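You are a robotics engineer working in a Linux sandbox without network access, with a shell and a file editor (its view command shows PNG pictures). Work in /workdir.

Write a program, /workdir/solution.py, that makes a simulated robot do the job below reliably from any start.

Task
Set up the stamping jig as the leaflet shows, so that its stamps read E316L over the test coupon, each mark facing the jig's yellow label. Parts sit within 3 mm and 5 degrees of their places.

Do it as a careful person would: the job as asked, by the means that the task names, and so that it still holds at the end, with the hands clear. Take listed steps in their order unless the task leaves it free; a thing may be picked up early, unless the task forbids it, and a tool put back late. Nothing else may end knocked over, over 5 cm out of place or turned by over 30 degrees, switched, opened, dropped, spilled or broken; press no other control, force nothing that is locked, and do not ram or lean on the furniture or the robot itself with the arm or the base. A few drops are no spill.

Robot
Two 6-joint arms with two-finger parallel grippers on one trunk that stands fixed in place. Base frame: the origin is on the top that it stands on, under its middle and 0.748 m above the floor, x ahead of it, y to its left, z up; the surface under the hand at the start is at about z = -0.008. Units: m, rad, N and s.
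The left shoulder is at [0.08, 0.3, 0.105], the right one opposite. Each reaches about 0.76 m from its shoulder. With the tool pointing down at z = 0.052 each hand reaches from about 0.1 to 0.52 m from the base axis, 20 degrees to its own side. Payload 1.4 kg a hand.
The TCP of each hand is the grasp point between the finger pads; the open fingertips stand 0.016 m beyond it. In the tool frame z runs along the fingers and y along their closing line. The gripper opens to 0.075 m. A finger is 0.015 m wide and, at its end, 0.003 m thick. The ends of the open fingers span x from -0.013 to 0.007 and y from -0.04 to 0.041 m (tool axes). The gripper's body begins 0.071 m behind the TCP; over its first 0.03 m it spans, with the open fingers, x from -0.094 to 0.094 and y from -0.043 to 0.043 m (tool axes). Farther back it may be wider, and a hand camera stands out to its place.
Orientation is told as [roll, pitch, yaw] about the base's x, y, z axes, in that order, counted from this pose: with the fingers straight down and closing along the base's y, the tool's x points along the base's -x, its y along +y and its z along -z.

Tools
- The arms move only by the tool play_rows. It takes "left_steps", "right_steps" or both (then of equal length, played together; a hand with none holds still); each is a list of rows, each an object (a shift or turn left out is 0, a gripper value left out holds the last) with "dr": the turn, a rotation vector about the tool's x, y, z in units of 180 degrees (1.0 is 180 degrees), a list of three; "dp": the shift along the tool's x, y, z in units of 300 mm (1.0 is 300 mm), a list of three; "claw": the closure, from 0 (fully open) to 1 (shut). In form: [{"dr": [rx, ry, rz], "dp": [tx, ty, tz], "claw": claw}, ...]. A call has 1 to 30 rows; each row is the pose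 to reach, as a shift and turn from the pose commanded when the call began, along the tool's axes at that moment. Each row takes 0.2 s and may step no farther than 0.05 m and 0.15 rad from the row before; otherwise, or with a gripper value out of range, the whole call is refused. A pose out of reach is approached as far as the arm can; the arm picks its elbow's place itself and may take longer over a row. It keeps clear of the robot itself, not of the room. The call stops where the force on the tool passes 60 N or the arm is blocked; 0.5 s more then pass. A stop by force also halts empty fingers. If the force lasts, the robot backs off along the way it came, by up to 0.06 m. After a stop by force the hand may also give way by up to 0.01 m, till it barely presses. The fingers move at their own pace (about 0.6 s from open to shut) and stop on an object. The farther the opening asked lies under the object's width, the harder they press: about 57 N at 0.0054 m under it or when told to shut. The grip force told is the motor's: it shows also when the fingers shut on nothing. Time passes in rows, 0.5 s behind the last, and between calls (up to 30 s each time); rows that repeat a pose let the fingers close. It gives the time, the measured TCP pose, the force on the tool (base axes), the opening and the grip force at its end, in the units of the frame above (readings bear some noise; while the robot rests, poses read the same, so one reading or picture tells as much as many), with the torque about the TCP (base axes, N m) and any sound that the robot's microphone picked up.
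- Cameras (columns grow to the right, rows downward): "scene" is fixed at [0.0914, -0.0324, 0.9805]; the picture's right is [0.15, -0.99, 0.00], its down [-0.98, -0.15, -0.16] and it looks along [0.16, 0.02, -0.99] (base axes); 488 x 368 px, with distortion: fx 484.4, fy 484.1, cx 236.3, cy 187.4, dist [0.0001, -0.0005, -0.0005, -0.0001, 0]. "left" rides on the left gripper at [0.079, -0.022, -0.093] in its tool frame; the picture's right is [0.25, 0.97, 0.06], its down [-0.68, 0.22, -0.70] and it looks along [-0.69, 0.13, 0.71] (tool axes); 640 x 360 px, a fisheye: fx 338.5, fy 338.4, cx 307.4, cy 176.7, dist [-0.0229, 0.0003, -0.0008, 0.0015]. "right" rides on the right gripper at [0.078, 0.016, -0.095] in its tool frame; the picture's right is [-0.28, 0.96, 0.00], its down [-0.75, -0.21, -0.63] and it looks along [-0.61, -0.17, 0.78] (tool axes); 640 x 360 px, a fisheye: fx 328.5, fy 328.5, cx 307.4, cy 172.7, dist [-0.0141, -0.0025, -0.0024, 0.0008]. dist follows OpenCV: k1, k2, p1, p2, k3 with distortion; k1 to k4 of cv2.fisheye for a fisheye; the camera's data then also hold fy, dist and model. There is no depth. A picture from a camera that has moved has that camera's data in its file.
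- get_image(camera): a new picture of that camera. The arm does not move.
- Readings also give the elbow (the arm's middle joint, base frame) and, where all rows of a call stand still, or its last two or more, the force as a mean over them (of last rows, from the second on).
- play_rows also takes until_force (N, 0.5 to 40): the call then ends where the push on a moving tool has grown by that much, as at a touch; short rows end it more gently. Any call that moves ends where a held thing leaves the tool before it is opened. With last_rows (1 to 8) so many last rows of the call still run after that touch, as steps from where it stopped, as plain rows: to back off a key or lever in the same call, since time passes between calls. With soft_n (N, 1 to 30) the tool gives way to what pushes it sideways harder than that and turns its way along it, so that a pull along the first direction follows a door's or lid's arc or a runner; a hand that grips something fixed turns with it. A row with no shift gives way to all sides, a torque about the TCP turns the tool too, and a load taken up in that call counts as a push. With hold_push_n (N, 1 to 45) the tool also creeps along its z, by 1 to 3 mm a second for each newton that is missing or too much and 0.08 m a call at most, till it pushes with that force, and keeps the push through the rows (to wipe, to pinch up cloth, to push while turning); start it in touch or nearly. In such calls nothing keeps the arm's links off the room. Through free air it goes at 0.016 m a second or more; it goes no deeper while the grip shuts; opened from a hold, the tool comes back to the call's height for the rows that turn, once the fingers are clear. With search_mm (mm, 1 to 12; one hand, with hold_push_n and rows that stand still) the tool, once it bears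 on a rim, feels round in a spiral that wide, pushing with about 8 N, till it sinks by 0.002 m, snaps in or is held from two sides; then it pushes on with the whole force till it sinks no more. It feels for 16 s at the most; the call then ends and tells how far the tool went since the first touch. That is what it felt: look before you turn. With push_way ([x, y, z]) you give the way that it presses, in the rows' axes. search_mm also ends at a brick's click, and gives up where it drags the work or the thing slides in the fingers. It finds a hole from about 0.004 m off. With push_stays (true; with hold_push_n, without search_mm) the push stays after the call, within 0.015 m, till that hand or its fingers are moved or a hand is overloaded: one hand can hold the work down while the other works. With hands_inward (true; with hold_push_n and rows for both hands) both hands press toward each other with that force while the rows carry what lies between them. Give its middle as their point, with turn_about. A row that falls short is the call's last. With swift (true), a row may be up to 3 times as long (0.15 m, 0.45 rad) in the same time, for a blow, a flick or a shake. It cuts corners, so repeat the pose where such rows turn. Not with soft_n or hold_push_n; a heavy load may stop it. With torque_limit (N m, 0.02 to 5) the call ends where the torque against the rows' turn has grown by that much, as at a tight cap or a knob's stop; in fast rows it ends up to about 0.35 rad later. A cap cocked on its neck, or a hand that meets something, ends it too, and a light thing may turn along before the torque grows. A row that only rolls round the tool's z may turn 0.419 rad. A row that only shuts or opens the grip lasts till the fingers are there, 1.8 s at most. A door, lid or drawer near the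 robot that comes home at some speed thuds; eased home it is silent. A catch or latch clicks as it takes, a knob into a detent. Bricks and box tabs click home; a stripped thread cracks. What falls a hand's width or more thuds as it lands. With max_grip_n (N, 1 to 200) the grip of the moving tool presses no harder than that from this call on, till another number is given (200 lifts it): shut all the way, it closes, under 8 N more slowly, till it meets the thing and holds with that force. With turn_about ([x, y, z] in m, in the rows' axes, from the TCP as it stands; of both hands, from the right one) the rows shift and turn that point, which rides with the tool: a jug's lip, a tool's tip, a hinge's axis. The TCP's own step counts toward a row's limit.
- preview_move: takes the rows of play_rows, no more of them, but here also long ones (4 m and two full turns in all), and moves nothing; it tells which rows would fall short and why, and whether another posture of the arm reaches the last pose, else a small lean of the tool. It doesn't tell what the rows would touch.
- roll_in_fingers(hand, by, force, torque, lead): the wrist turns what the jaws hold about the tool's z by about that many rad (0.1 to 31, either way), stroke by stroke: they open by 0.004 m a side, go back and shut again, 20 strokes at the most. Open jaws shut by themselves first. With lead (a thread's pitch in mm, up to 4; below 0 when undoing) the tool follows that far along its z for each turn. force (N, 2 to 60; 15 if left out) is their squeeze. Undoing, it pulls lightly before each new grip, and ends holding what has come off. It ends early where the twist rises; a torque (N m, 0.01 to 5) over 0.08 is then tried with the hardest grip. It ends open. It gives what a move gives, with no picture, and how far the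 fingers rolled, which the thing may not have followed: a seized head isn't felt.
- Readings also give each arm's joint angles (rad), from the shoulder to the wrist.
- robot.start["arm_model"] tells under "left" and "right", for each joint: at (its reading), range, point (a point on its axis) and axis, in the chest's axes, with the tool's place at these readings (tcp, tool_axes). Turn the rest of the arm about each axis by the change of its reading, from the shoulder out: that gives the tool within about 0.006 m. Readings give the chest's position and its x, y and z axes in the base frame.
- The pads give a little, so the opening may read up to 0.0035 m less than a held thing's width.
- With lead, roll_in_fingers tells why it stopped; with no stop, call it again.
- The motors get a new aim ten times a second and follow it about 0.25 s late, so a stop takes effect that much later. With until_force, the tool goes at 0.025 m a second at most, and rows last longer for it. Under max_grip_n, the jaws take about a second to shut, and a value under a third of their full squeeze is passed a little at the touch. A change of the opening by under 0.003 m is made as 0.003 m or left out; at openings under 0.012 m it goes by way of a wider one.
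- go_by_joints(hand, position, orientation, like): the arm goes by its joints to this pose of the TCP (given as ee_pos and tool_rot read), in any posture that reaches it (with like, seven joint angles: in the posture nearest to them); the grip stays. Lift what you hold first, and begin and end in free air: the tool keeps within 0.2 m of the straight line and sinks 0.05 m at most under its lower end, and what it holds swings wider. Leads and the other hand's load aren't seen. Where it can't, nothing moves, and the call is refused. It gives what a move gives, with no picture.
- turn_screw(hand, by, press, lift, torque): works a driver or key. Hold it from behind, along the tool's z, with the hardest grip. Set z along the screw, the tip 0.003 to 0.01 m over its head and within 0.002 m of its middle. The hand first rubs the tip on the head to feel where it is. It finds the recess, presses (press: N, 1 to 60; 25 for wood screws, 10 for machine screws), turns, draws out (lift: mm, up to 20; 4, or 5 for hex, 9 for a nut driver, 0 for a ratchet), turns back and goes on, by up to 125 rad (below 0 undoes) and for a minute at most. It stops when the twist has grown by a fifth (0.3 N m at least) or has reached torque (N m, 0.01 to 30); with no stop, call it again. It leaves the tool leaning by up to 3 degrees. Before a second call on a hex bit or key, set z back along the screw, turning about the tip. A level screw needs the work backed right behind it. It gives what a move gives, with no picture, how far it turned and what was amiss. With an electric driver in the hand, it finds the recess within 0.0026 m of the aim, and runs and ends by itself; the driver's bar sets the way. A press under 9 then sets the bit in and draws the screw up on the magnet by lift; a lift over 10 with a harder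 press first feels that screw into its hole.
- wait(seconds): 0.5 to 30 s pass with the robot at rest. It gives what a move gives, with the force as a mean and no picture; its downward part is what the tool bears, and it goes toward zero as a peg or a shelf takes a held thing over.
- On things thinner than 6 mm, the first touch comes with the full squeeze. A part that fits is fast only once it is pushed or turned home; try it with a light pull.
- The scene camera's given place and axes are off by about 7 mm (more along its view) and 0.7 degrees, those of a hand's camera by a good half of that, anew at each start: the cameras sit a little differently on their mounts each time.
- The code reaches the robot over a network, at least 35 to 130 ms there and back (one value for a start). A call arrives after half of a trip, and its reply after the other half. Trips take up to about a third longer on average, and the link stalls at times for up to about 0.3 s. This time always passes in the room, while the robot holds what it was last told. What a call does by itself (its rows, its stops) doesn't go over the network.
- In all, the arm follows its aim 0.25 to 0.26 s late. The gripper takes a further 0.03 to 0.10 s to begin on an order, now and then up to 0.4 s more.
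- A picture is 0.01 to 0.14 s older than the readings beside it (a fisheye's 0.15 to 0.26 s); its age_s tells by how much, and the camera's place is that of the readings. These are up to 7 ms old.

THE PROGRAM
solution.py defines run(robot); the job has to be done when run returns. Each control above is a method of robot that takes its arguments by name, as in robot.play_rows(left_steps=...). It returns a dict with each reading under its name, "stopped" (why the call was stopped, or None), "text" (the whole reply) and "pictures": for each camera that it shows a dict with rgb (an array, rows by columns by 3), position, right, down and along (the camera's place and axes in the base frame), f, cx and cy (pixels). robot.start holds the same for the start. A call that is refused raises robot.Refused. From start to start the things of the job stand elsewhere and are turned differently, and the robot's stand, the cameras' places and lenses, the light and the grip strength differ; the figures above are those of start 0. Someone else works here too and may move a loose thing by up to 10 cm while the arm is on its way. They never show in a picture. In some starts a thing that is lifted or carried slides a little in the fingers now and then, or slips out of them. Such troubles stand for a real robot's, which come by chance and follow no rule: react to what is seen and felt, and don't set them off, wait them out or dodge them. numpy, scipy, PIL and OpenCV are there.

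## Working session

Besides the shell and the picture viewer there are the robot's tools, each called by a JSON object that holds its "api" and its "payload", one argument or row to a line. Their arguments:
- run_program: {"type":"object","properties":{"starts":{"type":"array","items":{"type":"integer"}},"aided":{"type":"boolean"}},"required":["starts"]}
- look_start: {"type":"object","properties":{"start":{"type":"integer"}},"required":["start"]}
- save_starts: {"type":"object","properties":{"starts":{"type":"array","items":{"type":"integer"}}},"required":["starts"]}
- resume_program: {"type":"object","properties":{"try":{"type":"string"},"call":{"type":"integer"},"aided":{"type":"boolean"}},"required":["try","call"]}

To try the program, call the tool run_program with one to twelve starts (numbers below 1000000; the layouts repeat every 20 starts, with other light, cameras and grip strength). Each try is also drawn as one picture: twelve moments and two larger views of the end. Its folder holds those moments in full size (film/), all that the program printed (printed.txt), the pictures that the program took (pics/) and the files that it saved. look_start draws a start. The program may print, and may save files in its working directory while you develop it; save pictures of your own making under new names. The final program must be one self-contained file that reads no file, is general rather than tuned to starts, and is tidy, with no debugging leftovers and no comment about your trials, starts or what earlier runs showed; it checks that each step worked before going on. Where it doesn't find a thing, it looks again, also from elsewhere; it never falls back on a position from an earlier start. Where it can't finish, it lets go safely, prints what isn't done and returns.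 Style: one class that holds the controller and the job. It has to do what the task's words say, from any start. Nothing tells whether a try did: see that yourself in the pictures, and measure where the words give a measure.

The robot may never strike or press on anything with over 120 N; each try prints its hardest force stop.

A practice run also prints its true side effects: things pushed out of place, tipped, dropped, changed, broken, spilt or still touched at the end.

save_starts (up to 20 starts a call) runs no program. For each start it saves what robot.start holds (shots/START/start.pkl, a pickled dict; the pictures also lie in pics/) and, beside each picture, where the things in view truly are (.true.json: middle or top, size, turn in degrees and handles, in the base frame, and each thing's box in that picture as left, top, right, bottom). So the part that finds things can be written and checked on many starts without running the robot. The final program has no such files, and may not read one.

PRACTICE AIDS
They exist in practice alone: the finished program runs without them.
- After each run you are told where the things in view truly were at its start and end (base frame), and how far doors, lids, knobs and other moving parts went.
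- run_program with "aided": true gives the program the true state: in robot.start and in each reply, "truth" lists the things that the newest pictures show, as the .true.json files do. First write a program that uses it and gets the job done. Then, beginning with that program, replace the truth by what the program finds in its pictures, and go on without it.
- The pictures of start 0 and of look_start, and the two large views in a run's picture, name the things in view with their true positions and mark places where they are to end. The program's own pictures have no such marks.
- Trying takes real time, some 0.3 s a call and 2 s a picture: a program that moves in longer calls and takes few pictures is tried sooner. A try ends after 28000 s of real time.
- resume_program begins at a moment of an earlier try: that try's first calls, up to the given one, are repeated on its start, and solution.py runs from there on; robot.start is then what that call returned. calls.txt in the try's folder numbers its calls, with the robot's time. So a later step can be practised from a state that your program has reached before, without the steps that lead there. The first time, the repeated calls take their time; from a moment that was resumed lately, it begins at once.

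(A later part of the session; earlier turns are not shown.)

```bash
cd /workdir && sed -n 1,400p src/g_job.py
```

```text
# ---------------------------------------------------------------- the job

DOWN = frame(axes=np.diag([-1.0, 1.0, -1.0]))   # the tool with its fingers straight down
PAD, FINGERTIP = np.array([0.0, 0.0, 8.0]), np.array([0.0, 0.0, 16.0])
CEILING = 145.0   # above the table; nothing within reach is as high
FOUND = 0.25      # the least score that is believed of a thing found anew,
TRACKED = 0.2     # and of one that is seen where it was expected
PATIENCE = 2400   # seconds after which no step is begun again
# Where to aim, along the tool's x and y, when a part did not go in at the tries before.
PROBES = [(0, 0), (0, 0), (0.8, 0), (-0.8, 0), (0, 0.7), (0, -0.7), (1.6, 0), (-1.6, 0)]


def make_thing(name, form, size, spot=None, socket=None, goal=None):
    """A thing lies loose at a pose, sits in a socket at a seat, or is held by an arm."""
    return Record(name=name, form=form, size=np.array(size), spot=spot, goal=goal, found=False,
                  pose=None, socket=socket, seat=socket and socket.seat, arm=None, held=None,
                  moves=0, evidence=np.zeros((len(MARKS), 4)), mark=None)


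def make_socket(name, holder, place, rim):
    return Record(name=name, holder=holder, seat=level(place), depth=rim - place[2])


def require(condition, trouble):
    """Gives up the current step unless the condition holds."""
    if not condition:
        raise RuntimeError(trouble)


class StampingJigJob:
    """Controls both arms and does the job, looking before and after every step."""

    def __init__(self, robot):
        self.robot = robot
        self.arms = [make_arm(robot.start, hand) for hand in HANDS]
        self.table, self.scale, self.clock = 0.0, 1.0, 0.0
        self.sightings = []   # for calibration
        self.mishaps = []     # poses of the tool at which a step did not work
        self.jig = make_thing("jig", JIG, (160, 80, PAD_TOP), spot_jig)
        self.block = make_thing("stamp block", BLOCK, (190, 130, BLOCK_TOP), spot_block)
        self.coupon = make_thing("test coupon", COUPON, COUPON_SIZE, spot_coupon,
                                 goal=make_socket("pocket", self.jig, (0, 0, JIG_TOP), PAD_TOP))
        self.bar = make_thing("guide bar", BAR, BAR_SIZE, spot_bar,
                              goal=make_socket("pins", self.jig, (0, 0, PAD_TOP), PIN_TOP))
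        self.slots = [make_socket(f"slot {n}", self.block, (*place, SLOT_FLOOR), BLOCK_TOP)
                      for n, place in enumerate(SLOTS)]
        self.holes = [make_socket(f"hole {n}", self.bar, (*place, 0), BAR_SIZE[2])
                      for n, place in enumerate(HOLES)]
        self.stamps = [make_thing(f"stamp from {slot.name}", STAMP, STAMP_SIZE, socket=slot)
                       for slot in self.slots]
        self.things = [self.jig, self.block, self.coupon, self.bar] + self.stamps
        self.read(robot.start)

    # ------------------------------------------------------------ where things are

    def tool(self, arm):
        return true_tool(arm, arm.angles - arm.slack)

    def pose(self, thing):
        if thing.arm:
            return self.tool(thing.arm) @ thing.held
        if thing.socket:
            return self.pose(thing.socket.holder) @ sized(thing.seat, self.scale)
        return thing.pose

    def pose_in(self, holder, thing):
        if thing is holder:
            return np.eye(4)
        return self.pose_in(holder, thing.socket.holder) @ sized(thing.seat, self.scale)

    def seat_pose(self, socket, quarter=0):
        seat = socket.seat @ level((0, 0, 0), quarter * QUARTER)
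        return self.pose(socket.holder) @ sized(seat, self.scale)

    def top_of(self, thing):
        return apply(self.pose(thing), UP * thing.size * self.scale)

    def root(self, thing):
        return self.root(thing.socket.holder) if thing.socket else thing

    def family(self, root):
        return [thing for thing in self.things if self.root(thing) is root]

    def others(self, things):
        names = [thing.name for thing in things]
        return [thing for thing in self.things
                if thing.name not in names and self.root(thing).found]

    def surroundings(self, things, origin=np.eye(4)):
        """All other things as one shape, in the frame with this pose."""
        return joined([placed(thing.form, inv(origin) @ self.pose(thing), self.scale)
                       for thing in self.others(things)] + [shape([], [])])

    def free_sockets(self, part):
        if part.form is not STAMP:
            return [part.goal]
        taken = [stamp.socket.name for stamp in self.stamps if stamp.socket and stamp is not part]
        return [socket for socket in self.slots + self.holes
                if socket.name not in taken and self.root(socket.holder).found]

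    # ------------------------------------------------------------ moving

    def read(self, reply):
        """Takes in the readings; gives up the current step if a held part is gone."""
        self.clock = reply["clock"]
        for arm in self.arms:
            angles = np.array(reply[f"{arm.hand}_joint angles"])[JOINTS]
            arm.slack = np.clip(arm.slack + angles - arm.angles, -BACKLASH, BACKLASH)
            arm.angles, arm.opening = angles, reply[f"{arm.hand}_opening"] * 1000
        for arm in self.arms:
            if arm.load and (arm.opening < 5 or "left the tool" in (reply["stopped"] or "")):
                part = self.unload(arm)
                part.found = False
                raise RuntimeError(f"the {part.name} is not in the fingers")

    def play(self, arm, aims, claw=None, **options):
        """Plays joint aims as rows; False if they were not played to their end."""
        for first in range(0, len(aims), 30):
            batch = np.clip(aims[first:first + 30], *(arm.limits + [0.005, -0.005]).T)
            steps = untwist(inv(read_tool(arm, arm.aim)) @ read_tool(arm, batch))
            rows = [{"dp": (step[:3] / 300).tolist(), "dr": (step[3:] / math.pi).tolist(),
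                     **({} if claw is None else {"claw": claw})} for step in steps]
            reply = self.robot.play_rows(**{f"{arm.hand}_steps": rows}, **options)
            arm.aim = batch[-1]
            stopped = reply["stopped"] or "as far as the arm can" in reply["text"]
            if stopped:
                arm.aim, arm.aim_known = np.array(reply[f"{arm.hand}_joint angles"])[JOINTS], False
            self.read(reply)
            if stopped:
                return False
        return True

    def renew_aim(self, arm):
        """Rows count from the last command; after a stop, this makes that command known again."""
        tool = read_tool(arm, arm.aim)
        orientation = Rotation.from_matrix((tool @ DOWN)[:3, :3]).as_euler("xyz")
        with contextlib.suppress(self.robot.Refused):
            self.read(self.robot.go_by_joints(
                hand=arm.hand, position=(tool[:3, 3] / 1000).tolist(),
                orientation=orientation.tolist(), like=np.insert(arm.aim, 2, 0).tolist()))
            arm.aim_known = True

    def follow(self, arm, path, pace=0.09, **options):
        """Goes through joint readings, aiming ahead of them by friction and droop."""
        aims, last = [arm.aim], arm.angles
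        for goal in path:
            arm.lead = np.clip(arm.lead + 2 * (goal - last), -arm.friction, arm.friction)
            aim, last = goal + arm.lead + arm.droop, goal
            count = math.ceil(abs(aim - aims[-1]) @ [1, 1, 1, 1, 1, 0.7] / pace + 1e-6)
            aims.extend(np.linspace(aims[-1], aim, count + 1)[1:])
        return self.play(arm, aims[1:] + aims[-1:], **options)

    def arrive(self, arm, path, pace=0.09):
        """Follows a path through free air, and learns the droop from where the arm stops."""
        arrived = self.follow(arm, path, pace)
        if arrived:
            arm.droop = np.clip(arm.droop + 0.4 * (path[-1] - arm.angles), -0.03, 0.03)
        return arrived

    def line(self, arm, start, end):
        """Joint readings along a straight way of the tool."""
        step = untwist(inv(start) @ end)
        shares = np.linspace(0, 1, math.ceil(norm(step[:3]) / 6 + 1.01))[1:]
        return [angles_for(arm, start @ twist(step * share)) for share in shares]

    def glide(self, arm, tool):
        require(self.arrive(arm, self.line(arm, self.tool(arm), tool), pace=0.05),
                f"the {arm.hand} arm was stopped")

    def grip(self, arm, opening, force=200):
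        self.play(arm, [arm.aim] * 2, claw=1 - min(opening / WIDE_OPEN, 1), max_grip_n=force)

    def lowest(self, arm, tool):
        points = [FINGERTIP]
        if arm.load:
            points.extend(apply(arm.load.held, outline(arm.load.form) * self.scale))
        return apply(tool, points)[:, 2].min()

    def climb(self, arm, angles, height):
        """The way up by this height: straight, or from the shoulder where the wrist can't."""
        path, count = [angles], math.ceil(height / 12)
        for _ in range(count):
            tool = true_tool(arm, path[-1])
            higher = angles_for(arm, lifted(tool, height / count))
            if leeway(arm, higher) < 0.04:
                reach = max(norm((tool[:3, 3] - arm.points[0])[:2]) - 20, 100)
                higher = path[-1] - np.eye(6)[1] * height / count / reach
            path.append(higher)
        return path

    def way_up(self, arm, angles):
        missing = self.table + CEILING - self.lowest(arm, true_tool(arm, angles))
        return self.climb(arm, angles, missing)

    def travel(self, arm, tool):
        """Up, across above everything, and down to a pose."""
        arm.parked = False
        if not arm.aim_known:
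            self.follow(arm, self.way_up(arm, arm.angles))
            self.renew_aim(arm)
        up, down = self.way_up(arm, arm.angles), self.way_up(arm, angles_for(arm, tool))
        across = [self.way_up(arm, angles)[-1] for angles in np.linspace(up[-1], down[-1], 7)[1:-1]]
        return self.arrive(arm, up + across + down[-1:] * 2 + down[::-1])

    def park(self, arm):
        if not arm.parked:
            side = np.sign(arm.points[0, 1])
            place = np.r_[arm.points[0, :2] + [160, 105 * side], self.table + CEILING + 20]
            arm.parked = self.travel(arm, level(place, 0.55 * side) @ DOWN @ about(PAD, (0, -0.2, 0)))

    def freedom(self, arm, tool):
        """The joints' leeway at a pose; none if the camera nears the mast or the upper arm."""
        angles, camera = angles_for(arm, tool), (tool @ arm.mount)[:3, 3]
        upper_arm = apply(link_moves(arm.screws, angles - SQUARE_POSTURE)[1],
                          np.linspace(arm.points[1], arm.points[2], 9))
        clear = norm(camera[:2]) > 85 and norm(upper_arm - camera).min() > 80
        return leeway(arm, angles) if clear else -1.0

    def settle(self, arm, goal, carried, tolerance):
        """Nudges as few joints as will do till a frame that the tool carries is at the goal.

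        The joints stick and then jump, so each one that moves adds an error of its own.
        """
        def error(change):
            tool = true_tool(arm, arm.angles - arm.slack + change)
            return untwist(inv(goal) @ tool @ carried) / (tolerance * np.repeat([1, DEG], 3))

        urge = np.zeros(6)
        for allowed in np.linspace(1, 1.8, 20):
            miss = error(0)
            if abs(miss).max() < allowed:
                return True
            slopes = (error(np.eye(6) * 1e-4) - miss).T / 1e-4
            options = []
            for used in itertools.product((0, 1), repeat=6):
                moves = np.linalg.lstsq(slopes * used, -miss, rcond=None)[0] * used
                scatter = slopes * np.maximum(SCATTER, 0.003 - abs(moves)) * used
                options.append((norm(miss + slopes @ moves) ** 2 + (scatter ** 2).sum(), moves))
            moves = min(options[1:], key=lambda option: option[0])[1]
            moves /= max(1, abs(moves).sum() / 0.05)
            ways, before = np.sign(moves), arm.angles
            wanted = before + moves + ways * BACKLASH - abs(ways) * arm.slack
            arm.lead, urge = ways * arm.friction, np.where(urge * ways > 0, urge, 0)
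            require(self.play(arm, [wanted + arm.lead + arm.droop + urge] * 2),
                    f"the {arm.hand} arm was stopped")
            urge = np.where(abs(arm.angles - before) < 0.0011, urge + 0.002 * ways, 0)
            short = np.clip(wanted - arm.angles, -0.004, 0.004)
            arm.droop = arm.droop + 0.15 * short
            arm.friction = np.clip(arm.friction + 0.08 * short * ways, FRICTION / 2, FRICTION * 2)
        return False

    # ------------------------------------------------------------ looking

    def take_picture(self, camera):
        return self.robot.get_image(camera=camera)["pictures"][camera]

    def take_view(self, arm):
        view = make_view(self.take_picture(arm.hand), self.tool(arm) @ arm.mount)
        view.hand, view.screens = arm.hand, gripper_solids(arm.opening, 1.5) @ arm.mount
        return view

    def look_pose(self, arm, point, yaw):
        """A pose above everything from which the point shows under the fingers, beside a load."""
        eye = arm.mount[:3, 3]
        ray = FINGERTIP + [12, math.copysign(30, eye[1]) if arm.load else 0, 0] - eye
        outward = np.cross(point - arm.points[0], UP)
        options = itertools.product(range(-180, 180, 15), range(0, 45, 4))
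        for swing, lean in sorted(options, key=lambda option: abs(option[0]) + 2 * option[1]):
            axes = turn(outward / norm(outward) * lean * DEG) @ turn(UP * (yaw + swing * DEG))
            tool = frame(point, axes) @ DOWN @ frame(-eye)
            missing = self.table + CEILING - self.lowest(arm, tool)
            tool = tool @ frame(ray * missing / (tool[2, :3] @ ray))
            if self.freedom(arm, tool) > 0.05:
                return tool
        return None

    def look_at(self, arm, point, yaw):
        """Moves so that the camera sees the point, and gives the view; None if it can't."""
        tool = self.look_pose(arm, point, yaw)
        for other in self.arms:
            if other is not arm:
                self.park(other)
        if tool is None or not self.travel(arm, tool):
            return None
        if not arm.load and arm.opening < WIDE_OPEN - 5:
            self.grip(arm, WIDE_OPEN)
        return self.take_view(arm)

    def look_around(self, arm, point, swings=(-70, 0, 70)):
        """Views of a point from several sides, one after the other."""
        bearing = math.atan2(point[1] - arm.points[0, 1], point[0] - arm.points[0, 0])
        return filter(None, (self.look_at(arm, point, bearing + swing * DEG) for swing in swings))

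    def nearest_arm(self, point):
        return min(self.arms, key=lambda arm: (not arm.load, norm(point - arm.points[0])))

    # ------------------------------------------------------------ measuring

    def measure_mount(self, arm, picture):
        told = inv(read_tool(arm, arm.angles)) @ told_camera(picture)
        fit = fit_mount(picture, arm.opening, told)
        arm.mount = inv(fit.seen) if fit else told
        return fit and fit.score > 0.4

    def screens(self, view, things):
        """The solids that may hide these things, in the camera's frame."""
        return np.concatenate([view.screens, self.surroundings(things, view.camera).solids])

    def fit(self, view, things, pose, prior, least=TRACKED, **search):
        """Fits the things as one shape, with the first of them near this pose."""
        form = joined([placed(thing.form, self.pose_in(things[0], thing), self.scale)
                       for thing in things])
        fit = match(view, form, pose, prior, self.screens(view, things), **search)
        return fit if fit and fit.score > least else None

    def has_colours(self, view, thing, fit):
        """False if the view shows that the thing's warm and grey points are not so."""
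        screens = self.screens(view, [thing])
        seen = [colours_at(view, apply(fit.seen, points * self.scale), screens) + 10
                for points in (thing.form.warms, thing.form.greys)]
        if min(map(len, seen)) < 5:
            return True
        warm, grey = (np.median(rgb[:, 0] / rgb[:, 2]) for rgb in seen)
        return warm > 1.1 * grey

    def guesses(self, view, thing):
        """Poses of a loose thing that its colours suggest."""
        foot = self.table + (12 if thing.goal else 0)
        poses = [guess.pose for guess in thing.spot(view, foot, self.scale)]
        if thing is self.jig or thing.pose is None:
            return poses
        return [pose if pose[:, 0] @ thing.pose[:, 0] > 0 else pose @ HALF_TURN for pose in poses]

    def recognise(self, view, thing, within=math.inf):
        """The best fit of a loose thing in the view, within this distance of where it was."""
        def widely(pose):
            eye = apply(inv(pose), view.camera[:3, 3])
            variants = [np.r_[eye * nearer, 0, pitch * DEG, yaw * DEG]
                        for nearer in (-0.1, -0.05, 0, 0.05, 0.1) for yaw in (-8, -4, 0, 4, 8)
                        for pitch in ((-14, -7, 0, 7, 14) if thing.goal else (0,))]
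            prior = spread(18, (3, 8 if thing.goal else 3, 8))
            return self.fit(view, family, pose, prior, reach=WIDEST_REACH, variants=variants)

        family, poses = self.family(thing), self.guesses(view, thing)
        if thing.pose is not None:
            poses = [pose for pose in [thing.pose] + poses if is_near(pose, thing.pose, within, 181)]
        fits = [widely(pose) for pose in poses]
        if any(fits):
            twins = [best_of(fits).pose @ sized(twin, self.scale) for twin in thing.form.twins]
            fits += [self.fit(view, family, pose, spread(4, 2)) for pose in twins]
        return best_of(fit for fit in fits
                       if fit and fit.score > FOUND and self.has_colours(view, thing, fit))

    def see_loose(self, view, thing, widely):
        """Measures a loose thing; gives up the current step if it has been moved."""
        expected = thing.pose if thing.goal else level(thing.pose[:3, 3], yaw_of(thing.pose))
        tilt = 1.5 if thing.goal else 0.5
        variants = [np.r_[0, 0, z, 0, 0, yaw * DEG] for z in (-4, 0, 4) for yaw in (-2, 0, 2)]
        fit = self.fit(view, self.family(thing), expected, spread((5, 5, 3), (tilt, tilt, 2)),
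                       reach=20, variants=variants)
        if fit and not self.has_colours(view, thing, fit):
            fit = None
        if thing.spot and (widely or not fit):
            elsewhere = self.recognise(view, thing, within=140)
            if elsewhere and (not fit or elsewhere.score > fit.score + 0.05):
                fit = elsewhere
        thing.found = bool(fit) and is_near(expected, fit.pose, 15, 12)
        thing.pose = fit.pose if fit else expected
        require(thing.found, f"the {thing.name} is not where it was")

    def see_seated(self, view, part, maybe_high=False):
        """Measures how a part sits in its socket: right down, or maybe caught higher up."""
        if part.socket.holder is self.block:
            place, angle = (0.9, 0.9, 6 if maybe_high else 0.7), (2, 2, 4)
        elif part.form is STAMP:
            place, angle = (0.4, 0.4, 6 if maybe_high else 0.7), (0.7, 0.7, 1.5)
        elif maybe_high:
            place, angle = (1.5, 1, 5), (5 if part.form is COUPON else 1, 4, 1)
        else:
            place, angle = (0.4, 0.4, 0.3), (0.2, 0.2, 0.3)
        nominal = self.seat_pose(part.socket)
        fit = self.fit(view, [part], nominal, spread(place, angle), reach=16 if maybe_high else 8,
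                       variants=[untwist(inv(nominal) @ self.pose(part))])
        if fit:
            part.seat = sized(inv(self.pose(part.socket.holder)) @ fit.pose, 1 / self.scale)
        return fit

    def see(self, view, thing, widely=False):
        """Measures a thing, and first what it sits in, near where it is expected."""
        require(view, f"the {thing.name} can't be looked at")
        if thing.socket:
            self.see(view, thing.socket.holder, widely)
            self.see_seated(view, thing, maybe_high=not self.sits(thing))
        else:
            self.see_loose(view, thing, widely)

    def see_load(self, view, arm, swing=12):
        """Measures how the held part lies in the fingers; it may have slid, or swung so far."""
        part, tool = arm.load, inv(arm.load.held)
        pose, pad, axes = self.pose(part), apply(tool, PAD), tool[:3, :3]
```

```bash
cd /workdir && sed -n 401,900p src/g_job.py
```

```text
        slides = [untwist(tool @ frame((x, 0, z)) @ about(PAD, (0, angle * DEG, 0)) @ part.held)
                  for x in (-4, 0, 4) for z in (-4, 0, 4, 8) for angle in range(-swing, swing + 1, 4)]
        firm = self.fit(view, [part], pose, spread((1.0, 0.4, 1.0), (0.5, 0.7, 0.5), pad, axes),
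                        reach=6)
        slid = self.fit(view, [part], pose, spread((4, 0.5, 5), (0.7, swing / 2, 0.7), pad, axes),
                        reach=6, variants=slides, tries=5)
        fit = slid if slid and (not firm or slid.score > firm.score + 0.06) else firm
        if fit:
            part.held = arm.mount @ fit.seen
        return fit

    def read_stamp(self, view, stamp):
        """Adds what the stamp's top shows in this view to the evidence of its mark."""
        fit = self.see_seated(view, stamp)
        if fit:
            rim = apply(fit.seen, np.array(square(0, 0, STAMP_SIZE[2], 5))[:, 0] * self.scale)
            if len(colours_at(view, rim, self.screens(view, [stamp]))) == len(rim):
                area = cv2.contourArea(project(view.picture, rim).astype(np.float32))
                stamp.evidence += area * read_mark(view, fit.seen, self.scale)

    # ------------------------------------------------------------ finding

    def places_to_look(self, thing):
        """Where the thing was last, then what the scene camera suggests, then all the bench."""
        for hint in [thing] + [self.bar] * (thing is self.coupon):
            if hint.pose is not None:
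                yield np.r_[hint.pose[:2, 3], self.table + 25]
        for arm in self.arms:
            self.park(arm)
        pictures = self.take_picture("scene"), self.robot.start["pictures"]["scene"]
        guesses = [self.guesses(make_view(picture, told_camera(picture)), thing)
                   for picture in pictures]
        for pose in itertools.chain(*itertools.zip_longest(*guesses)):
            if pose is not None and pose[0, 3] < 520:
                yield apply(pose, UP * thing.size)
        for y, x in itertools.product((0, 150, 300, -150, -300), (200, 340)):
            yield np.array([x, y, self.table])

    def locate(self, thing):
        """Looks for a loose thing in one place after the other."""
        find = self.find_stamp if thing.form is STAMP else self.find_at
        visited = []
        for place in self.places_to_look(thing):
            if all(norm(place - other) > 50 for other in visited):
                visited.append(place)
                thing.found = find(self.nearest_arm(place), place, thing)
                if thing.found:
                    return
        raise RuntimeError(f"the {thing.name} was not found")

    def find_at(self, arm, place, thing):
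        """Looks for a thing around a place, and believes it when two views agree."""
        poses = []
        for swing in (0, 40, -40):
            view = next(self.look_around(arm, place, [swing]), None)
            fit = view and self.recognise(view, thing)
            if fit:
                thing.pose = fit.pose
                if any(is_near(pose, fit.pose, 15 if self.sightings else 30, 12) for pose in poses):
                    return True
                place = self.top_of(thing)
                poses.append(fit.pose)
            elif swing and not poses:
                break
        return False

    def find_stamp(self, arm, place, stamp):
        return False

    def survey(self, arm, thing, swings=(-70, 0, 70)):
        """Looks at the jig or the block from several sides, which calibrates the arm."""
        for view in self.look_around(arm, self.top_of(thing), swings):
            fit = self.recognise(view, thing)
            if not fit:
                continue
            thing.moves += not is_near(thing.pose, fit.pose, 30, 14)
            seen = sized(fit.seen, 1 / self.scale)
            self.sightings.append(Record(key=(thing.name, thing.moves), arm=arm, pose=fit.pose,
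                                         angles=arm.angles - arm.slack, seen=seen,
                                         firmness=fit.firmness))
            self.table, self.scale = calibrate(self.arms, self.sightings, self.table, self.scale)
            view.camera = self.tool(arm) @ arm.mount
            thing.pose = view.camera @ sized(seen, self.scale)
            for stamp in self.family(thing)[1:]:
                self.read_stamp(view, stamp)

    def identify_stamps(self):
        """Names the stamps by their marks, of which each occurs once."""
        scores = np.array([stamp.evidence.max(1) for stamp in self.stamps])
        for stamp, mark in zip(self.stamps, linear_sum_assignment(-scores)[1]):
            sign = list(MARKS)[mark]
            stamp.name, stamp.mark = f"stamp {sign}", mark
            stamp.goal = self.holes[TEXT.index(sign)] if sign in TEXT else None

    # ------------------------------------------------------------ planning

    def grasps(self, part):
        """Poses of the tool in the part's frame."""
        quarters = range(4) if part.form is STAMP else (0, 2)
        ahead = 16 if part.form is COUPON else 0   # off the middle, so the camera sees both ends
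        for quarter, tilt in itertools.product(quarters, np.arange(-25, 26, 5) * DEG):
            height = max(part.size[2] * self.scale - 9, 9.5 + 6 * abs(math.sin(tilt)))
            yield (level(UP * height, quarter * QUARTER) @ DOWN
                   @ frame((ahead, 0, 0), turn([0, tilt, 0])) @ frame(-PAD))

    def goal_quarters(self, part):
        if part.form is STAMP:
            return [-part.evidence[part.mark].argmax() % 4]
        return [0, 2]

    def touches(self, points, tool, opening, margin):
        points = apply(inv(tool), points)
        solids = np.concatenate([gripper_solids(opening, margin), [WRIST - [0, 0, 0, margin]]])
        return (np.einsum("pk,sfk->psf", points, solids[..., :3]) + solids[..., 3] < 0).all(2).any()

    def free_opening(self, part, tool, points):
        """The widest useful opening at which the fingers are clear of other things."""
        width = part.size[1] * self.scale
        return width + next((extra for extra in (26, 12)
                             if not self.touches(points, tool, width + extra, 2)), 4)

    def obstacles(self, part):
        return outline(self.surroundings([part]))

    def strain(self, arm, part, grasp, pose, points, short=0.0):
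        """How awkward it is to hold the part at this pose and to lift it out; inf if it can't be.

        The fingers may meet a neighbour when they are less than short above the pose.
        """
        tool, width = pose @ grasp, part.size[1] * self.scale
        room = min(self.freedom(arm, lifted(tool, height)) for height in (0, 34))
        if (room < 0.05 or self.touches(points, tool, width, -2.5)
                or self.touches(points, lifted(tool, short), width, 0.8)):
            return math.inf
        foot = corners(-part.size / 2, part.size / 2)[::2] * [self.scale, self.scale, 0]
        pixels = project(arm.lens, apply(inv(grasp @ arm.mount), foot))
        return ((norm(tool[:2, 2]) / 0.3) ** 2 + 0.15 / room + self.touches(points, tool, width, 1)
                + 6 / (self.free_opening(part, tool, points) - width)
                + (not in_picture(arm.lens, pixels, 15).all())
                + 1.5 * sum(is_near(tool, mishap, 15, 12) for mishap in self.mishaps))

    def plan(self, part, sockets=()):
        """The next move of a part: into one of these sockets, or else toward its goal.

        A stamp that no grip takes to its goal goes there by way of free sockets.
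        """
        points = self.obstacles(part)

        def cheapest(holds, stops):
            moves = [Record(cost=hold.cost + stop.cost + self.strain(
                hold.arm, part, hold.grasp, self.seat_pose(stop.socket, stop.quarter),
                points, short=8), arm=hold.arm, grasp=hold.grasp, socket=stop.socket,
                quarter=stop.quarter) for hold in holds for stop in stops]
            return sorted((move for move in moves if move.cost < math.inf), key=lambda m: m.cost)[:1]

        def rests(sockets):
            return [Record(cost=socket.holder is self.bar, socket=socket, quarter=quarter)
                    for socket in sockets for quarter in range(4) if part.form is STAMP]

        any_hold = [Record(cost=0, arm=arm, grasp=grasp)
                    for arm in self.arms for grasp in self.grasps(part)]
        if part.arm:
            holds = [Record(cost=0, arm=part.arm, grasp=inv(part.held))]
        else:
            holds = [Record(cost=self.strain(hold.arm, part, hold.grasp, self.pose(part), points),
                            arm=hold.arm, grasp=hold.grasp) for hold in any_hold]
            holds = [hold for hold in holds if hold.cost < math.inf]
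        stops = rests(sockets) or [Record(cost=0, socket=part.goal, quarter=quarter)
                                   for quarter in self.goal_quarters(part)]
        for _ in range(3):
            for move in cheapest(holds, stops):
                return move
            onward = [move for hold in any_hold for move in cheapest([hold], stops)]
            stops = [move for rest in rests(self.free_sockets(part))
                     for move in cheapest(onward, [rest])]
        return None

    def turn_in_row(self, stamp):
        """Lowest for the stamp to set next, so that none stands between camera and hole."""
        move = self.root(stamp).found and self.plan(stamp)
        if not move:
            return math.inf
        tool = level((0, 0, 0), move.quarter * QUARTER) @ move.grasp
        return tool[0, 0] * stamp.goal.seat[0, 3] if move.socket is stamp.goal else -math.inf

    # ------------------------------------------------------------ handling

    def unload(self, arm):
        part = arm.load
        part.pose = self.pose(part)
        arm.load = part.arm = None
        arm.droop = np.zeros(6)
        return part

    def let_go(self, arm):
        opening = self.free_opening(arm.load, self.tool(arm), self.obstacles(arm.load))
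        self.unload(arm)
        self.grip(arm, max(opening, arm.opening + 4))
        self.follow(arm, self.climb(arm, arm.angles, 35), pace=0.05)
        self.grip(arm, WIDE_OPEN)

    def pick(self, part, arm, grasp):
        def tool(height=0.0):
            return lifted(self.pose(part) @ grasp, height)

        self.see(self.look_at(arm, self.top_of(part), yaw_of(tool() @ DOWN)), part, widely=True)
        self.grip(arm, self.free_opening(part, tool(), self.obstacles(part)))
        require(self.travel(arm, tool(30)), f"the {arm.hand} arm was stopped")
        self.see(self.take_view(arm), part, widely=True)
        self.settle(arm, tool(25), np.eye(4), (2, 1.5, 4, 1.5, 2, 1.5))
        self.glide(arm, tool(1))
        self.see(self.take_view(arm), part)
        self.settle(arm, tool(), np.eye(4), (1.5, 0.8, 1.2, 0.8, 1.5, 1.2))
        off = untwist(inv(self.tool(arm)) @ tool()) * [1, 0, 1, 0, 1, 0]
        require(norm(off[:3]) < 6, f"the fingers did not get down to the {part.name}")
        opening = arm.opening
        self.grip(arm, 0)
        if abs(arm.opening + 1 - part.size[1] * self.scale) > 3:
            self.grip(arm, opening)
            part.pose, part.socket, part.found = self.pose(part), None, False
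            raise RuntimeError(f"the fingers did not close on the {part.name}")
        way = self.pose(part)[:3, 2] * (part.socket.depth + 12) if part.socket else UP * 25
        part.pose, part.socket, part.found = self.pose(part), None, True
        arm.load, part.arm, part.held = part, arm, twist(off) @ inv(grasp)
        self.glide(arm, frame(way) @ self.tool(arm))
        self.see_load(self.take_view(arm), arm)

    def lower(self, arm, height):
        """Down by this height; at first by the shoulder alone, which keeps the tool over its spot."""
        tool = self.tool(arm)
        reach = norm((tool[:3, 3] - arm.points[0])[:2]) - 20
        dips = [arm.angles + np.eye(6)[1] * dip / reach for dip in (2, 4, 6, 6)]
        arm.lead = np.zeros(6)
        line = self.line(arm, lifted(tool, -6), lifted(tool, -height))
        self.follow(arm, dips + [angles + arm.slack for angles in line], pace=0.035)

    def insert(self, part, socket):
        """Lines the held part up over the socket and lowers it, until it goes in."""
        arm, rim = part.arm, socket.depth * self.scale
        tolerance = np.array([0.45, 0.45, 1.2] + ([1.2, 1.2, 1.5] if part.form is STAMP
                                                  else [1.3, 0.7, 0.3]))

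        def measure(widely=False):
            view = self.take_view(arm)
            self.see(view, socket.holder, widely)
            self.see_load(view, arm)

        def above(aside, height):
            shift = self.tool(arm)[:3, :2] @ aside * [1, 1, 0]
            return frame(shift) @ self.seat_pose(socket) @ frame(UP * (rim + height))

        def is_down():
            return (inv(self.seat_pose(socket)) @ self.pose(part))[2, 3] < max(0.4 * rim, rim - 7)

        for aside in PROBES:
            self.glide(arm, above(aside, 4) @ inv(part.held))
            for _ in range(4):
                self.settle(arm, above(aside, 3), part.held, tolerance)
                measure()
                miss = untwist(inv(above(aside, 3)) @ self.pose(part)) / np.repeat([1, DEG], 3)
                if (abs(miss) < 1.5 * tolerance).all():
                    break
            self.lower(arm, rim + 4)
            if is_down():
                self.see_load(self.take_view(arm), arm)
                if is_down():
                    return True
            self.glide(arm, lifted(self.tool(arm), (above(aside, 12) - self.pose(part))[2, 3]))
            measure(widely=True)
        return False

    def put(self, part, socket, quarter):
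        arm = part.arm
        part.held = part.held @ level((0, 0, 0), -quarter * QUARTER)
        part.pose = part.pose @ level((0, 0, 0), -quarter * QUARTER)
        part.evidence = np.roll(part.evidence, quarter, 1)

        def mouth(height=0.0):
            return self.seat_pose(socket) @ frame(UP * (socket.depth * self.scale + height))

        def measure(view):
            self.see(view, socket.holder, widely=True)
            require(self.see_load(view, arm) or self.see_load(view, arm, swing=60),
                    f"the {part.name} does not show in the fingers")

        measure(self.look_at(arm, mouth()[:3, 3], yaw_of(mouth() @ inv(part.held) @ DOWN)))
        gaps = [(self.seat_pose(socket) - self.pose(stamp))[:3, 3]
                for stamp in self.others([part]) if stamp.form is STAMP]
        aside = sum((0.5 * gap for gap in gaps if norm(gap) < 30), np.zeros(3))
        require(self.travel(arm, frame(aside) @ mouth(14) @ inv(part.held)),
                f"the {arm.hand} arm was stopped")
        measure(self.take_view(arm))
        require(self.insert(part, socket), f"the {part.name} did not go in")
        self.let_go(arm)
        part.socket, part.seat = socket, socket.seat
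        self.check_seat(arm, part)

    def check_seat(self, arm, part):
        """Makes sure that a part sits right down in its socket."""
        for view in itertools.chain([self.take_view(arm)], self.look_around(arm, self.top_of(part))):
            self.see(view, part.socket.holder)
            if self.see_seated(view, part, maybe_high=True) and self.sits(part):
                return
        if self.sits(part):   # no view showed it at all
            part.pose, part.socket, part.found = self.pose(part), None, False
        raise RuntimeError(f"the {part.name} does not sit in its place")

    def sits(self, part):
        slack = 20 if part.socket.holder is self.block else 5
        return is_near(part.socket.seat, part.seat, 3, slack)

    def put_back(self, arm):
        """Stands a held stamp in a free slot; puts anything else down where it was taken."""
        part = arm.load
        slots = [socket for socket in self.free_sockets(part) if socket.holder is self.block]
        move = slots and self.plan(part, slots)
        if move:
            with contextlib.suppress(RuntimeError):
                self.put(part, move.socket, move.quarter)
        if arm.load:
            self.travel(arm, lifted(part.pose @ inv(part.held), 20))
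            self.lower(arm, 20)
            self.let_go(arm)
            part.found = False

    # ------------------------------------------------------------ the steps

    def is_in_place(self, part):
        return part.socket is part.goal and self.sits(part) and 0 in self.goal_quarters(part)

    def prepare(self):
        """Finds the jig and the stamps, and calibrates cameras and arms on the way."""
        for arm in self.arms:
            measured = self.measure_mount(arm, arm.lens)
            self.park(arm)
            if not measured:
                self.measure_mount(arm, self.take_picture(arm.hand))
        left, right = self.arms
        self.locate(self.jig)
        self.survey(left, self.jig, (-70, -20, 30, 80))
        self.survey(right, self.jig)
        self.locate(self.block)
        self.survey(right, self.block)
        self.identify_stamps()

    def advance(self, part):
        """Does the next thing that brings a part nearer to its place."""
        for thing in (self.jig, self.root(self.bar), self.block, self.root(part)):
            if not thing.found:
                self.locate(thing)
        move = self.plan(part)
        if move:
            pose = self.seat_pose(move.socket, move.quarter) if part.arm else self.pose(part)
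            self.mishaps.append(pose @ move.grasp)
            if part.arm:
                self.put(part, move.socket, move.quarter)
            else:
                self.pick(part, move.arm, move.grasp)
            self.mishaps.pop()
        elif part.arm:
            self.put_back(part.arm)
        else:
            self.root(part).found = False
            raise RuntimeError(f"no hand can bring the {part.name} to its place")

    def set_parts(self, parts):
        """Brings the parts to their places, starting over on each step that goes wrong."""
        while waiting := [part for part in parts if not self.is_in_place(part)]:
            require(self.clock < PATIENCE, "too many tries went wrong")
            begun = [part for part in waiting if not part.socket]
            try:
                self.advance(begun[0] if begun else min(waiting, key=self.turn_in_row))
            except RuntimeError as trouble:
                print(f"Trying again: {trouble}.")

    def run(self):
        try:
            self.prepare()
            self.set_parts([self.coupon])
            self.set_parts([self.bar])
            self.set_parts([stamp for stamp in self.stamps if stamp.goal])
        except (RuntimeError, self.robot.Refused) as trouble:
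            print(f"Stopped: {trouble}.")
        for arm in self.arms:
            if arm.load:
                self.put_back(arm)
        for arm in self.arms:
            self.park(arm)


def run(robot):
    StampingJigJob(robot).run()
```

{"api": "run_program", "payload": {
  "starts": [0,2,5,12],
  "aided": true
}}

```text
start 0: the program ran to its end; ended at 416 s after 172 calls; force stops 0; side effects: st yellow was dropped, not set down; st red was dropped, not set down; st green was dropped, not set down; st blue was dropped, not set down; st white was dropped, not set down; picture: runs/012_start0/film.png
truly, at the start (base frame, m): stamping jig base middle [0.247, 0.008, 0.023], turned -7.0 degrees; test coupon middle [0.223, 0.258, 0.014], turned 99.0 degrees; guide bar middle [0.314, 0.25, 0.021], turned -85.0 degrees; green stamp middle [0.277, -0.173, 0.034], turned 81.0 degrees; white stamp middle [0.27, -0.215, 0.034], turned 81.0 degrees; blue stamp middle [0.337, -0.226, 0.034], turned 81.0 degrees; yellow stamp middle [0.291, -0.087, 0.034], turned 81.0 degrees; red stamp middle [0.351, -0.141, 0.034], turned 81.0 degrees; pink stamp middle [0.344, -0.184, 0.034], turned -99.0 degrees; turntable base middle [0.45, 0.416, 0.039], turned -112.0 degrees; guide board middle [0.274, 0.234, 0.001], turned -90.0 degrees; stamp block middle [0.314, -0.157, 0.006], turned -99.0 degrees; purple stamp middle [0.284, -0.13, 0.034], turned -99.0 degrees; orange stamp middle [0.358, -0.098, 0.034], turned -99.0 degrees; leaflet middle [0.557, 0.108, 0.125], turned -82.0 degrees; blanket middle [0.227, 0.623, 0.014], its own corners [[0.146, 0.607, -0.005], [0.258, 0.561, -0.007], [0.326, 0.544, -0.007], [0.267, 0.719, -0.007]], 18% lying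 open
truly, at the end (base frame, m): stamping jig base middle [0.247, 0.008, 0.023], turned -7.0 degrees; test coupon middle [0.223, 0.258, 0.014], turned 99.0 degrees; guide bar middle [0.314, 0.25, 0.021], turned -85.0 degrees; green stamp middle [0.209, -0.174, -0.002], turned 9.0 degrees; white stamp middle [0.253, -0.088, -0.002], turned -10.0 degrees; blue stamp middle [0.221, -0.054, -0.002], turned -67.0 degrees; yellow stamp middle [0.242, -0.011, 0.025], turned 141.0 degrees; red stamp middle [0.295, -0.105, 0.027], turned 75.0 degrees; purple stamp middle [0.285, -0.131, 0.034], turned -99.0 degrees; orange stamp middle [0.358, -0.099, 0.034], turned -99.0 degrees; pink stamp middle [0.344, -0.184, 0.034], turned -99.0 degrees; stamp block middle [0.314, -0.158, 0.006], turned -99.0 degrees; guide board middle [0.274, 0.234, 0.001], turned -90.0 degrees; blanket middle [0.227, 0.623, 0.014], its own corners [[0.146, 0.607, -0.005], [0.258, 0.561, -0.007], [0.326, 0.544, -0.007], [0.267, 0.719, -0.007]], 18% lying open; turntable base middle [0.45, 0.416, 0.039], turned -112.0 degrees; leaflet middle [0.557, 0.108, 0.125], turned -82.0 degrees

start 2: the program ran to its end; ended at 399 s after 171 calls; force stops 0; side effects: st blue was dropped, not set down; st green was dropped, not set down; picture: runs/012_start2/film.png
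truly, at the start (base frame, m): stamping jig base middle [0.258, 0.056, 0.026], turned 97.0 degrees; test coupon middle [0.28, 0.265, 0.019], turned 90.0 degrees; guide bar middle [0.358, 0.247, 0.024], turned 94.0 degrees; green stamp middle [0.35, -0.128, 0.038], turned 84.0 degrees; white stamp middle [0.286, -0.078, 0.038], turned 84.0 degrees; blue stamp middle [0.342, -0.216, 0.038], turned 84.0 degrees; yellow stamp middle [0.278, -0.165, 0.038], turned 81.0 degrees; red stamp middle [0.273, -0.209, 0.038], turned 178.0 degrees; guide board middle [0.306, 0.264, 0.004], turned -96.0 degrees; pink stamp middle [0.346, -0.172, 0.038], turned -96.0 degrees; stamp block middle [0.314, -0.147, 0.009], turned -96.0 degrees; turntable base middle [0.502, 0.444, 0.038], turned -132.0 degrees; purple stamp middle [0.282, -0.121, 0.038], turned -96.0 degrees; orange stamp middle [0.354, -0.084, 0.038], turned -96.0 degrees; leaflet middle [0.556, 0.012, 0.127], turned -103.0 degrees; blanket middle [0.328, 0.668, 0.016], its own corners [[0.246, 0.664, -0.002], [0.351, 0.603, -0.005], [0.416, 0.576, -0.005], [0.381, 0.758, -0.005]], 18% lying open
truly, at the end (base frame, m): stamping jig base middle [0.258, 0.056, 0.026], turned 97.0 degrees; test coupon middle [0.28, 0.265, 0.019], turned 90.0 degrees; guide bar middle [0.358, 0.247, 0.024], turned 94.0 degrees; green stamp middle [0.284, -0.064, 0.03], turned 102.0 degrees; white stamp middle [0.203, -0.034, 0.0], turned -116.0 degrees; blue stamp middle [0.185, -0.067, 0.0], turned 83.0 degrees; yellow stamp middle [0.136, -0.022, 0.0], turned 139.0 degrees; red stamp middle [0.218, -0.154, 0.0], turned -47.0 degrees; purple stamp middle [0.282, -0.121, 0.038], turned -96.0 degrees; orange stamp middle [0.354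, -0.084, 0.038], turned -96.0 degrees; pink stamp middle [0.346, -0.172, 0.038], turned -96.0 degrees; stamp block middle [0.314, -0.147, 0.009], turned -96.0 degrees; guide board middle [0.306, 0.264, 0.004], turned -96.0 degrees; leaflet middle [0.556, 0.012, 0.127], turned -103.0 degrees; blanket middle [0.328, 0.668, 0.016], its own corners [[0.246, 0.664, -0.002], [0.351, 0.603, -0.005], [0.416, 0.576, -0.005], [0.381, 0.758, -0.005]], 18% lying open; turntable base middle [0.502, 0.444, 0.038], turned -132.0 degrees

start 5: the program ran to its end; ended at 411 s after 170 calls; force stops 0; side effects: st red was dropped, not set down; st white was dropped, not set down; st yellow was dropped, not set down; picture: runs/012_start5/film.png
truly, at the start (base frame, m): stamping jig base middle [0.203, 0.07, 0.034], turned 9.0 degrees; test coupon middle [0.19, 0.285, 0.025], turned 106.0 degrees; guide bar middle [0.291, 0.279, 0.026], turned -52.0 degrees; green stamp middle [0.263, -0.09, 0.046], turned 99.0 degrees; white stamp middle [0.36, -0.22, 0.046], turned 99.0 degrees; blue stamp middle [0.344, -0.125, 0.046], turned 99.0 degrees; yellow stamp middle [0.278, -0.185, 0.046], turned 99.0 degrees; red stamp middle [0.286, -0.232, 0.046], turned 99.0 degrees; pink stamp middle [0.352, -0.173, 0.046], turned -81.0 degrees; stamp block middle [0.311, -0.155, 0.016], turned -81.0 degrees; turntable base middle [0.381, 0.457, 0.045], turned -100.0 degrees; guide board middle [0.231, 0.283, 0.009], turned -92.0 degrees; purple stamp middle [0.271, -0.138, 0.046], turned -81.0 degrees; orange stamp middle [0.336, -0.078, 0.046], turned -81.0 degrees; leaflet middle [0.557, 0.089, 0.132], turned -85.0 degrees; blanket middle [0.2, 0.663, 0.021],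 its own corners [[0.119, 0.646, 0.003], [0.233, 0.602, 0.0], [0.301, 0.587, 0.001], [0.238, 0.76, 0.0]], 18% lying open
truly, at the end (base frame, m): stamping jig base middle [0.203, 0.07, 0.034], turned 9.0 degrees; test coupon middle [0.19, 0.285, 0.025], turned 106.0 degrees; guide bar middle [0.291, 0.279, 0.026], turned -52.0 degrees; green stamp middle [0.211, -0.132, 0.006], turned 31.0 degrees; white stamp middle [0.194, -0.003, 0.006], turned -74.0 degrees; blue stamp middle [0.177, -0.049, 0.006], turned -54.0 degrees; yellow stamp middle [0.208, -0.099, 0.006], turned 119.0 degrees; red stamp middle [0.194, -0.189, 0.006], turned -4.0 degrees; purple stamp middle [0.27, -0.138, 0.046], turned -81.0 degrees; orange stamp middle [0.336, -0.078, 0.046], turned -81.0 degrees; pink stamp middle [0.352, -0.173, 0.046], turned -81.0 degrees; stamp block middle [0.311, -0.155, 0.016], turned -81.0 degrees; guide board middle [0.231, 0.283, 0.009], turned -92.0 degrees; turntable base middle [0.381, 0.457, 0.045], turned -100.0 degrees; blanket middle [0.2, 0.663, 0.021], its own corners [[0.119, 0.646, 0.003], [0.233, 0.602, 0.0], [0.301, 0.587, 0.001], [0.238, 0.76, 0.0]], 18% lying open; leaflet middle [0.557, 0.089, 0.132], turned -85.0 degrees

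start 12: the program ran to its end; ended at 400 s after 171 calls; force stops 0; side effects: st green was dropped, not set down; st blue was dropped, not set down; st yellow was dropped, not set down; picture: runs/012_start12/film.png
truly, at the start (base frame, m): stamping jig base middle [0.315, 0.067, 0.026], turned -70.0 degrees; test coupon middle [0.228, 0.271, 0.019], turned 99.0 degrees; guide bar middle [0.313, 0.266, 0.024], turned 75.0 degrees; green stamp middle [0.409, -0.183, 0.038], turned 111.0 degrees; white stamp middle [0.326, -0.166, 0.038], turned 111.0 degrees; blue stamp middle [0.294, -0.08, 0.038], turned 111.0 degrees; yellow stamp middle [0.376, -0.098, 0.038], turned 111.0 degrees; red stamp middle [0.342, -0.209, 0.038], turned 111.0 degrees; pink stamp middle [0.393, -0.14, 0.038], turned -69.0 degrees; guide board middle [0.269, 0.278, 0.003], turned -81.0 degrees; stamp block middle [0.351, -0.132, 0.008], turned -69.0 degrees; purple stamp middle [0.31, -0.123, 0.038], turned -69.0 degrees; leaflet middle [0.579, 0.149, 0.126], turned -76.0 degrees; orange stamp middle [0.36, -0.055, 0.038], turned -69.0 degrees; turntable base middle [0.443, 0.538, 0.04], turned -113.0 degrees; blanket middle [0.21, 0.658, 0.015], its own corners [[0.131, 0.637, -0.004], [0.246, 0.598, -0.006], [0.315, 0.586, -0.006], [0.244, 0.756, -0.006]], 18% lying open
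truly, at the end (base frame, m): stamping jig base middle [0.315, 0.067, 0.026], turned -70.0 degrees; test coupon middle [0.228, 0.271, 0.019], turned 99.0 degrees; guide bar middle [0.313, 0.266, 0.024], turned 75.0 degrees; green stamp middle [0.213, -0.104, -0.001], turned -163.0 degrees; white stamp middle [0.251, -0.17, -0.001], turned -111.0 degrees; blue stamp middle [0.184, -0.026, -0.001], turned 60.0 degrees; yellow stamp middle [0.274, -0.021, -0.001], turned -20.0 degrees; red stamp middle [0.253, -0.09, 0.023], turned 116.0 degrees; purple stamp middle [0.31, -0.124, 0.038], turned -69.0 degrees; orange stamp middle [0.361, -0.056, 0.038], turned -69.0 degrees; pink stamp middle [0.393, -0.142, 0.038], turned -69.0 degrees; stamp block middle [0.352, -0.133, 0.008], turned -69.0 degrees; guide board middle [0.269, 0.278, 0.003], turned -81.0 degrees; turntable base middle [0.443, 0.538, 0.04], turned -113.0 degrees; blanket middle [0.21, 0.658, 0.015], its own corners [[0.131, 0.637, -0.004], [0.246, 0.598, -0.006], [0.315, 0.586, -0.006], [0.244, 0.756, -0.006]], 18% lying open; leaflet middle [0.579, 0.149, 0.126], turned -76.0 degrees
```

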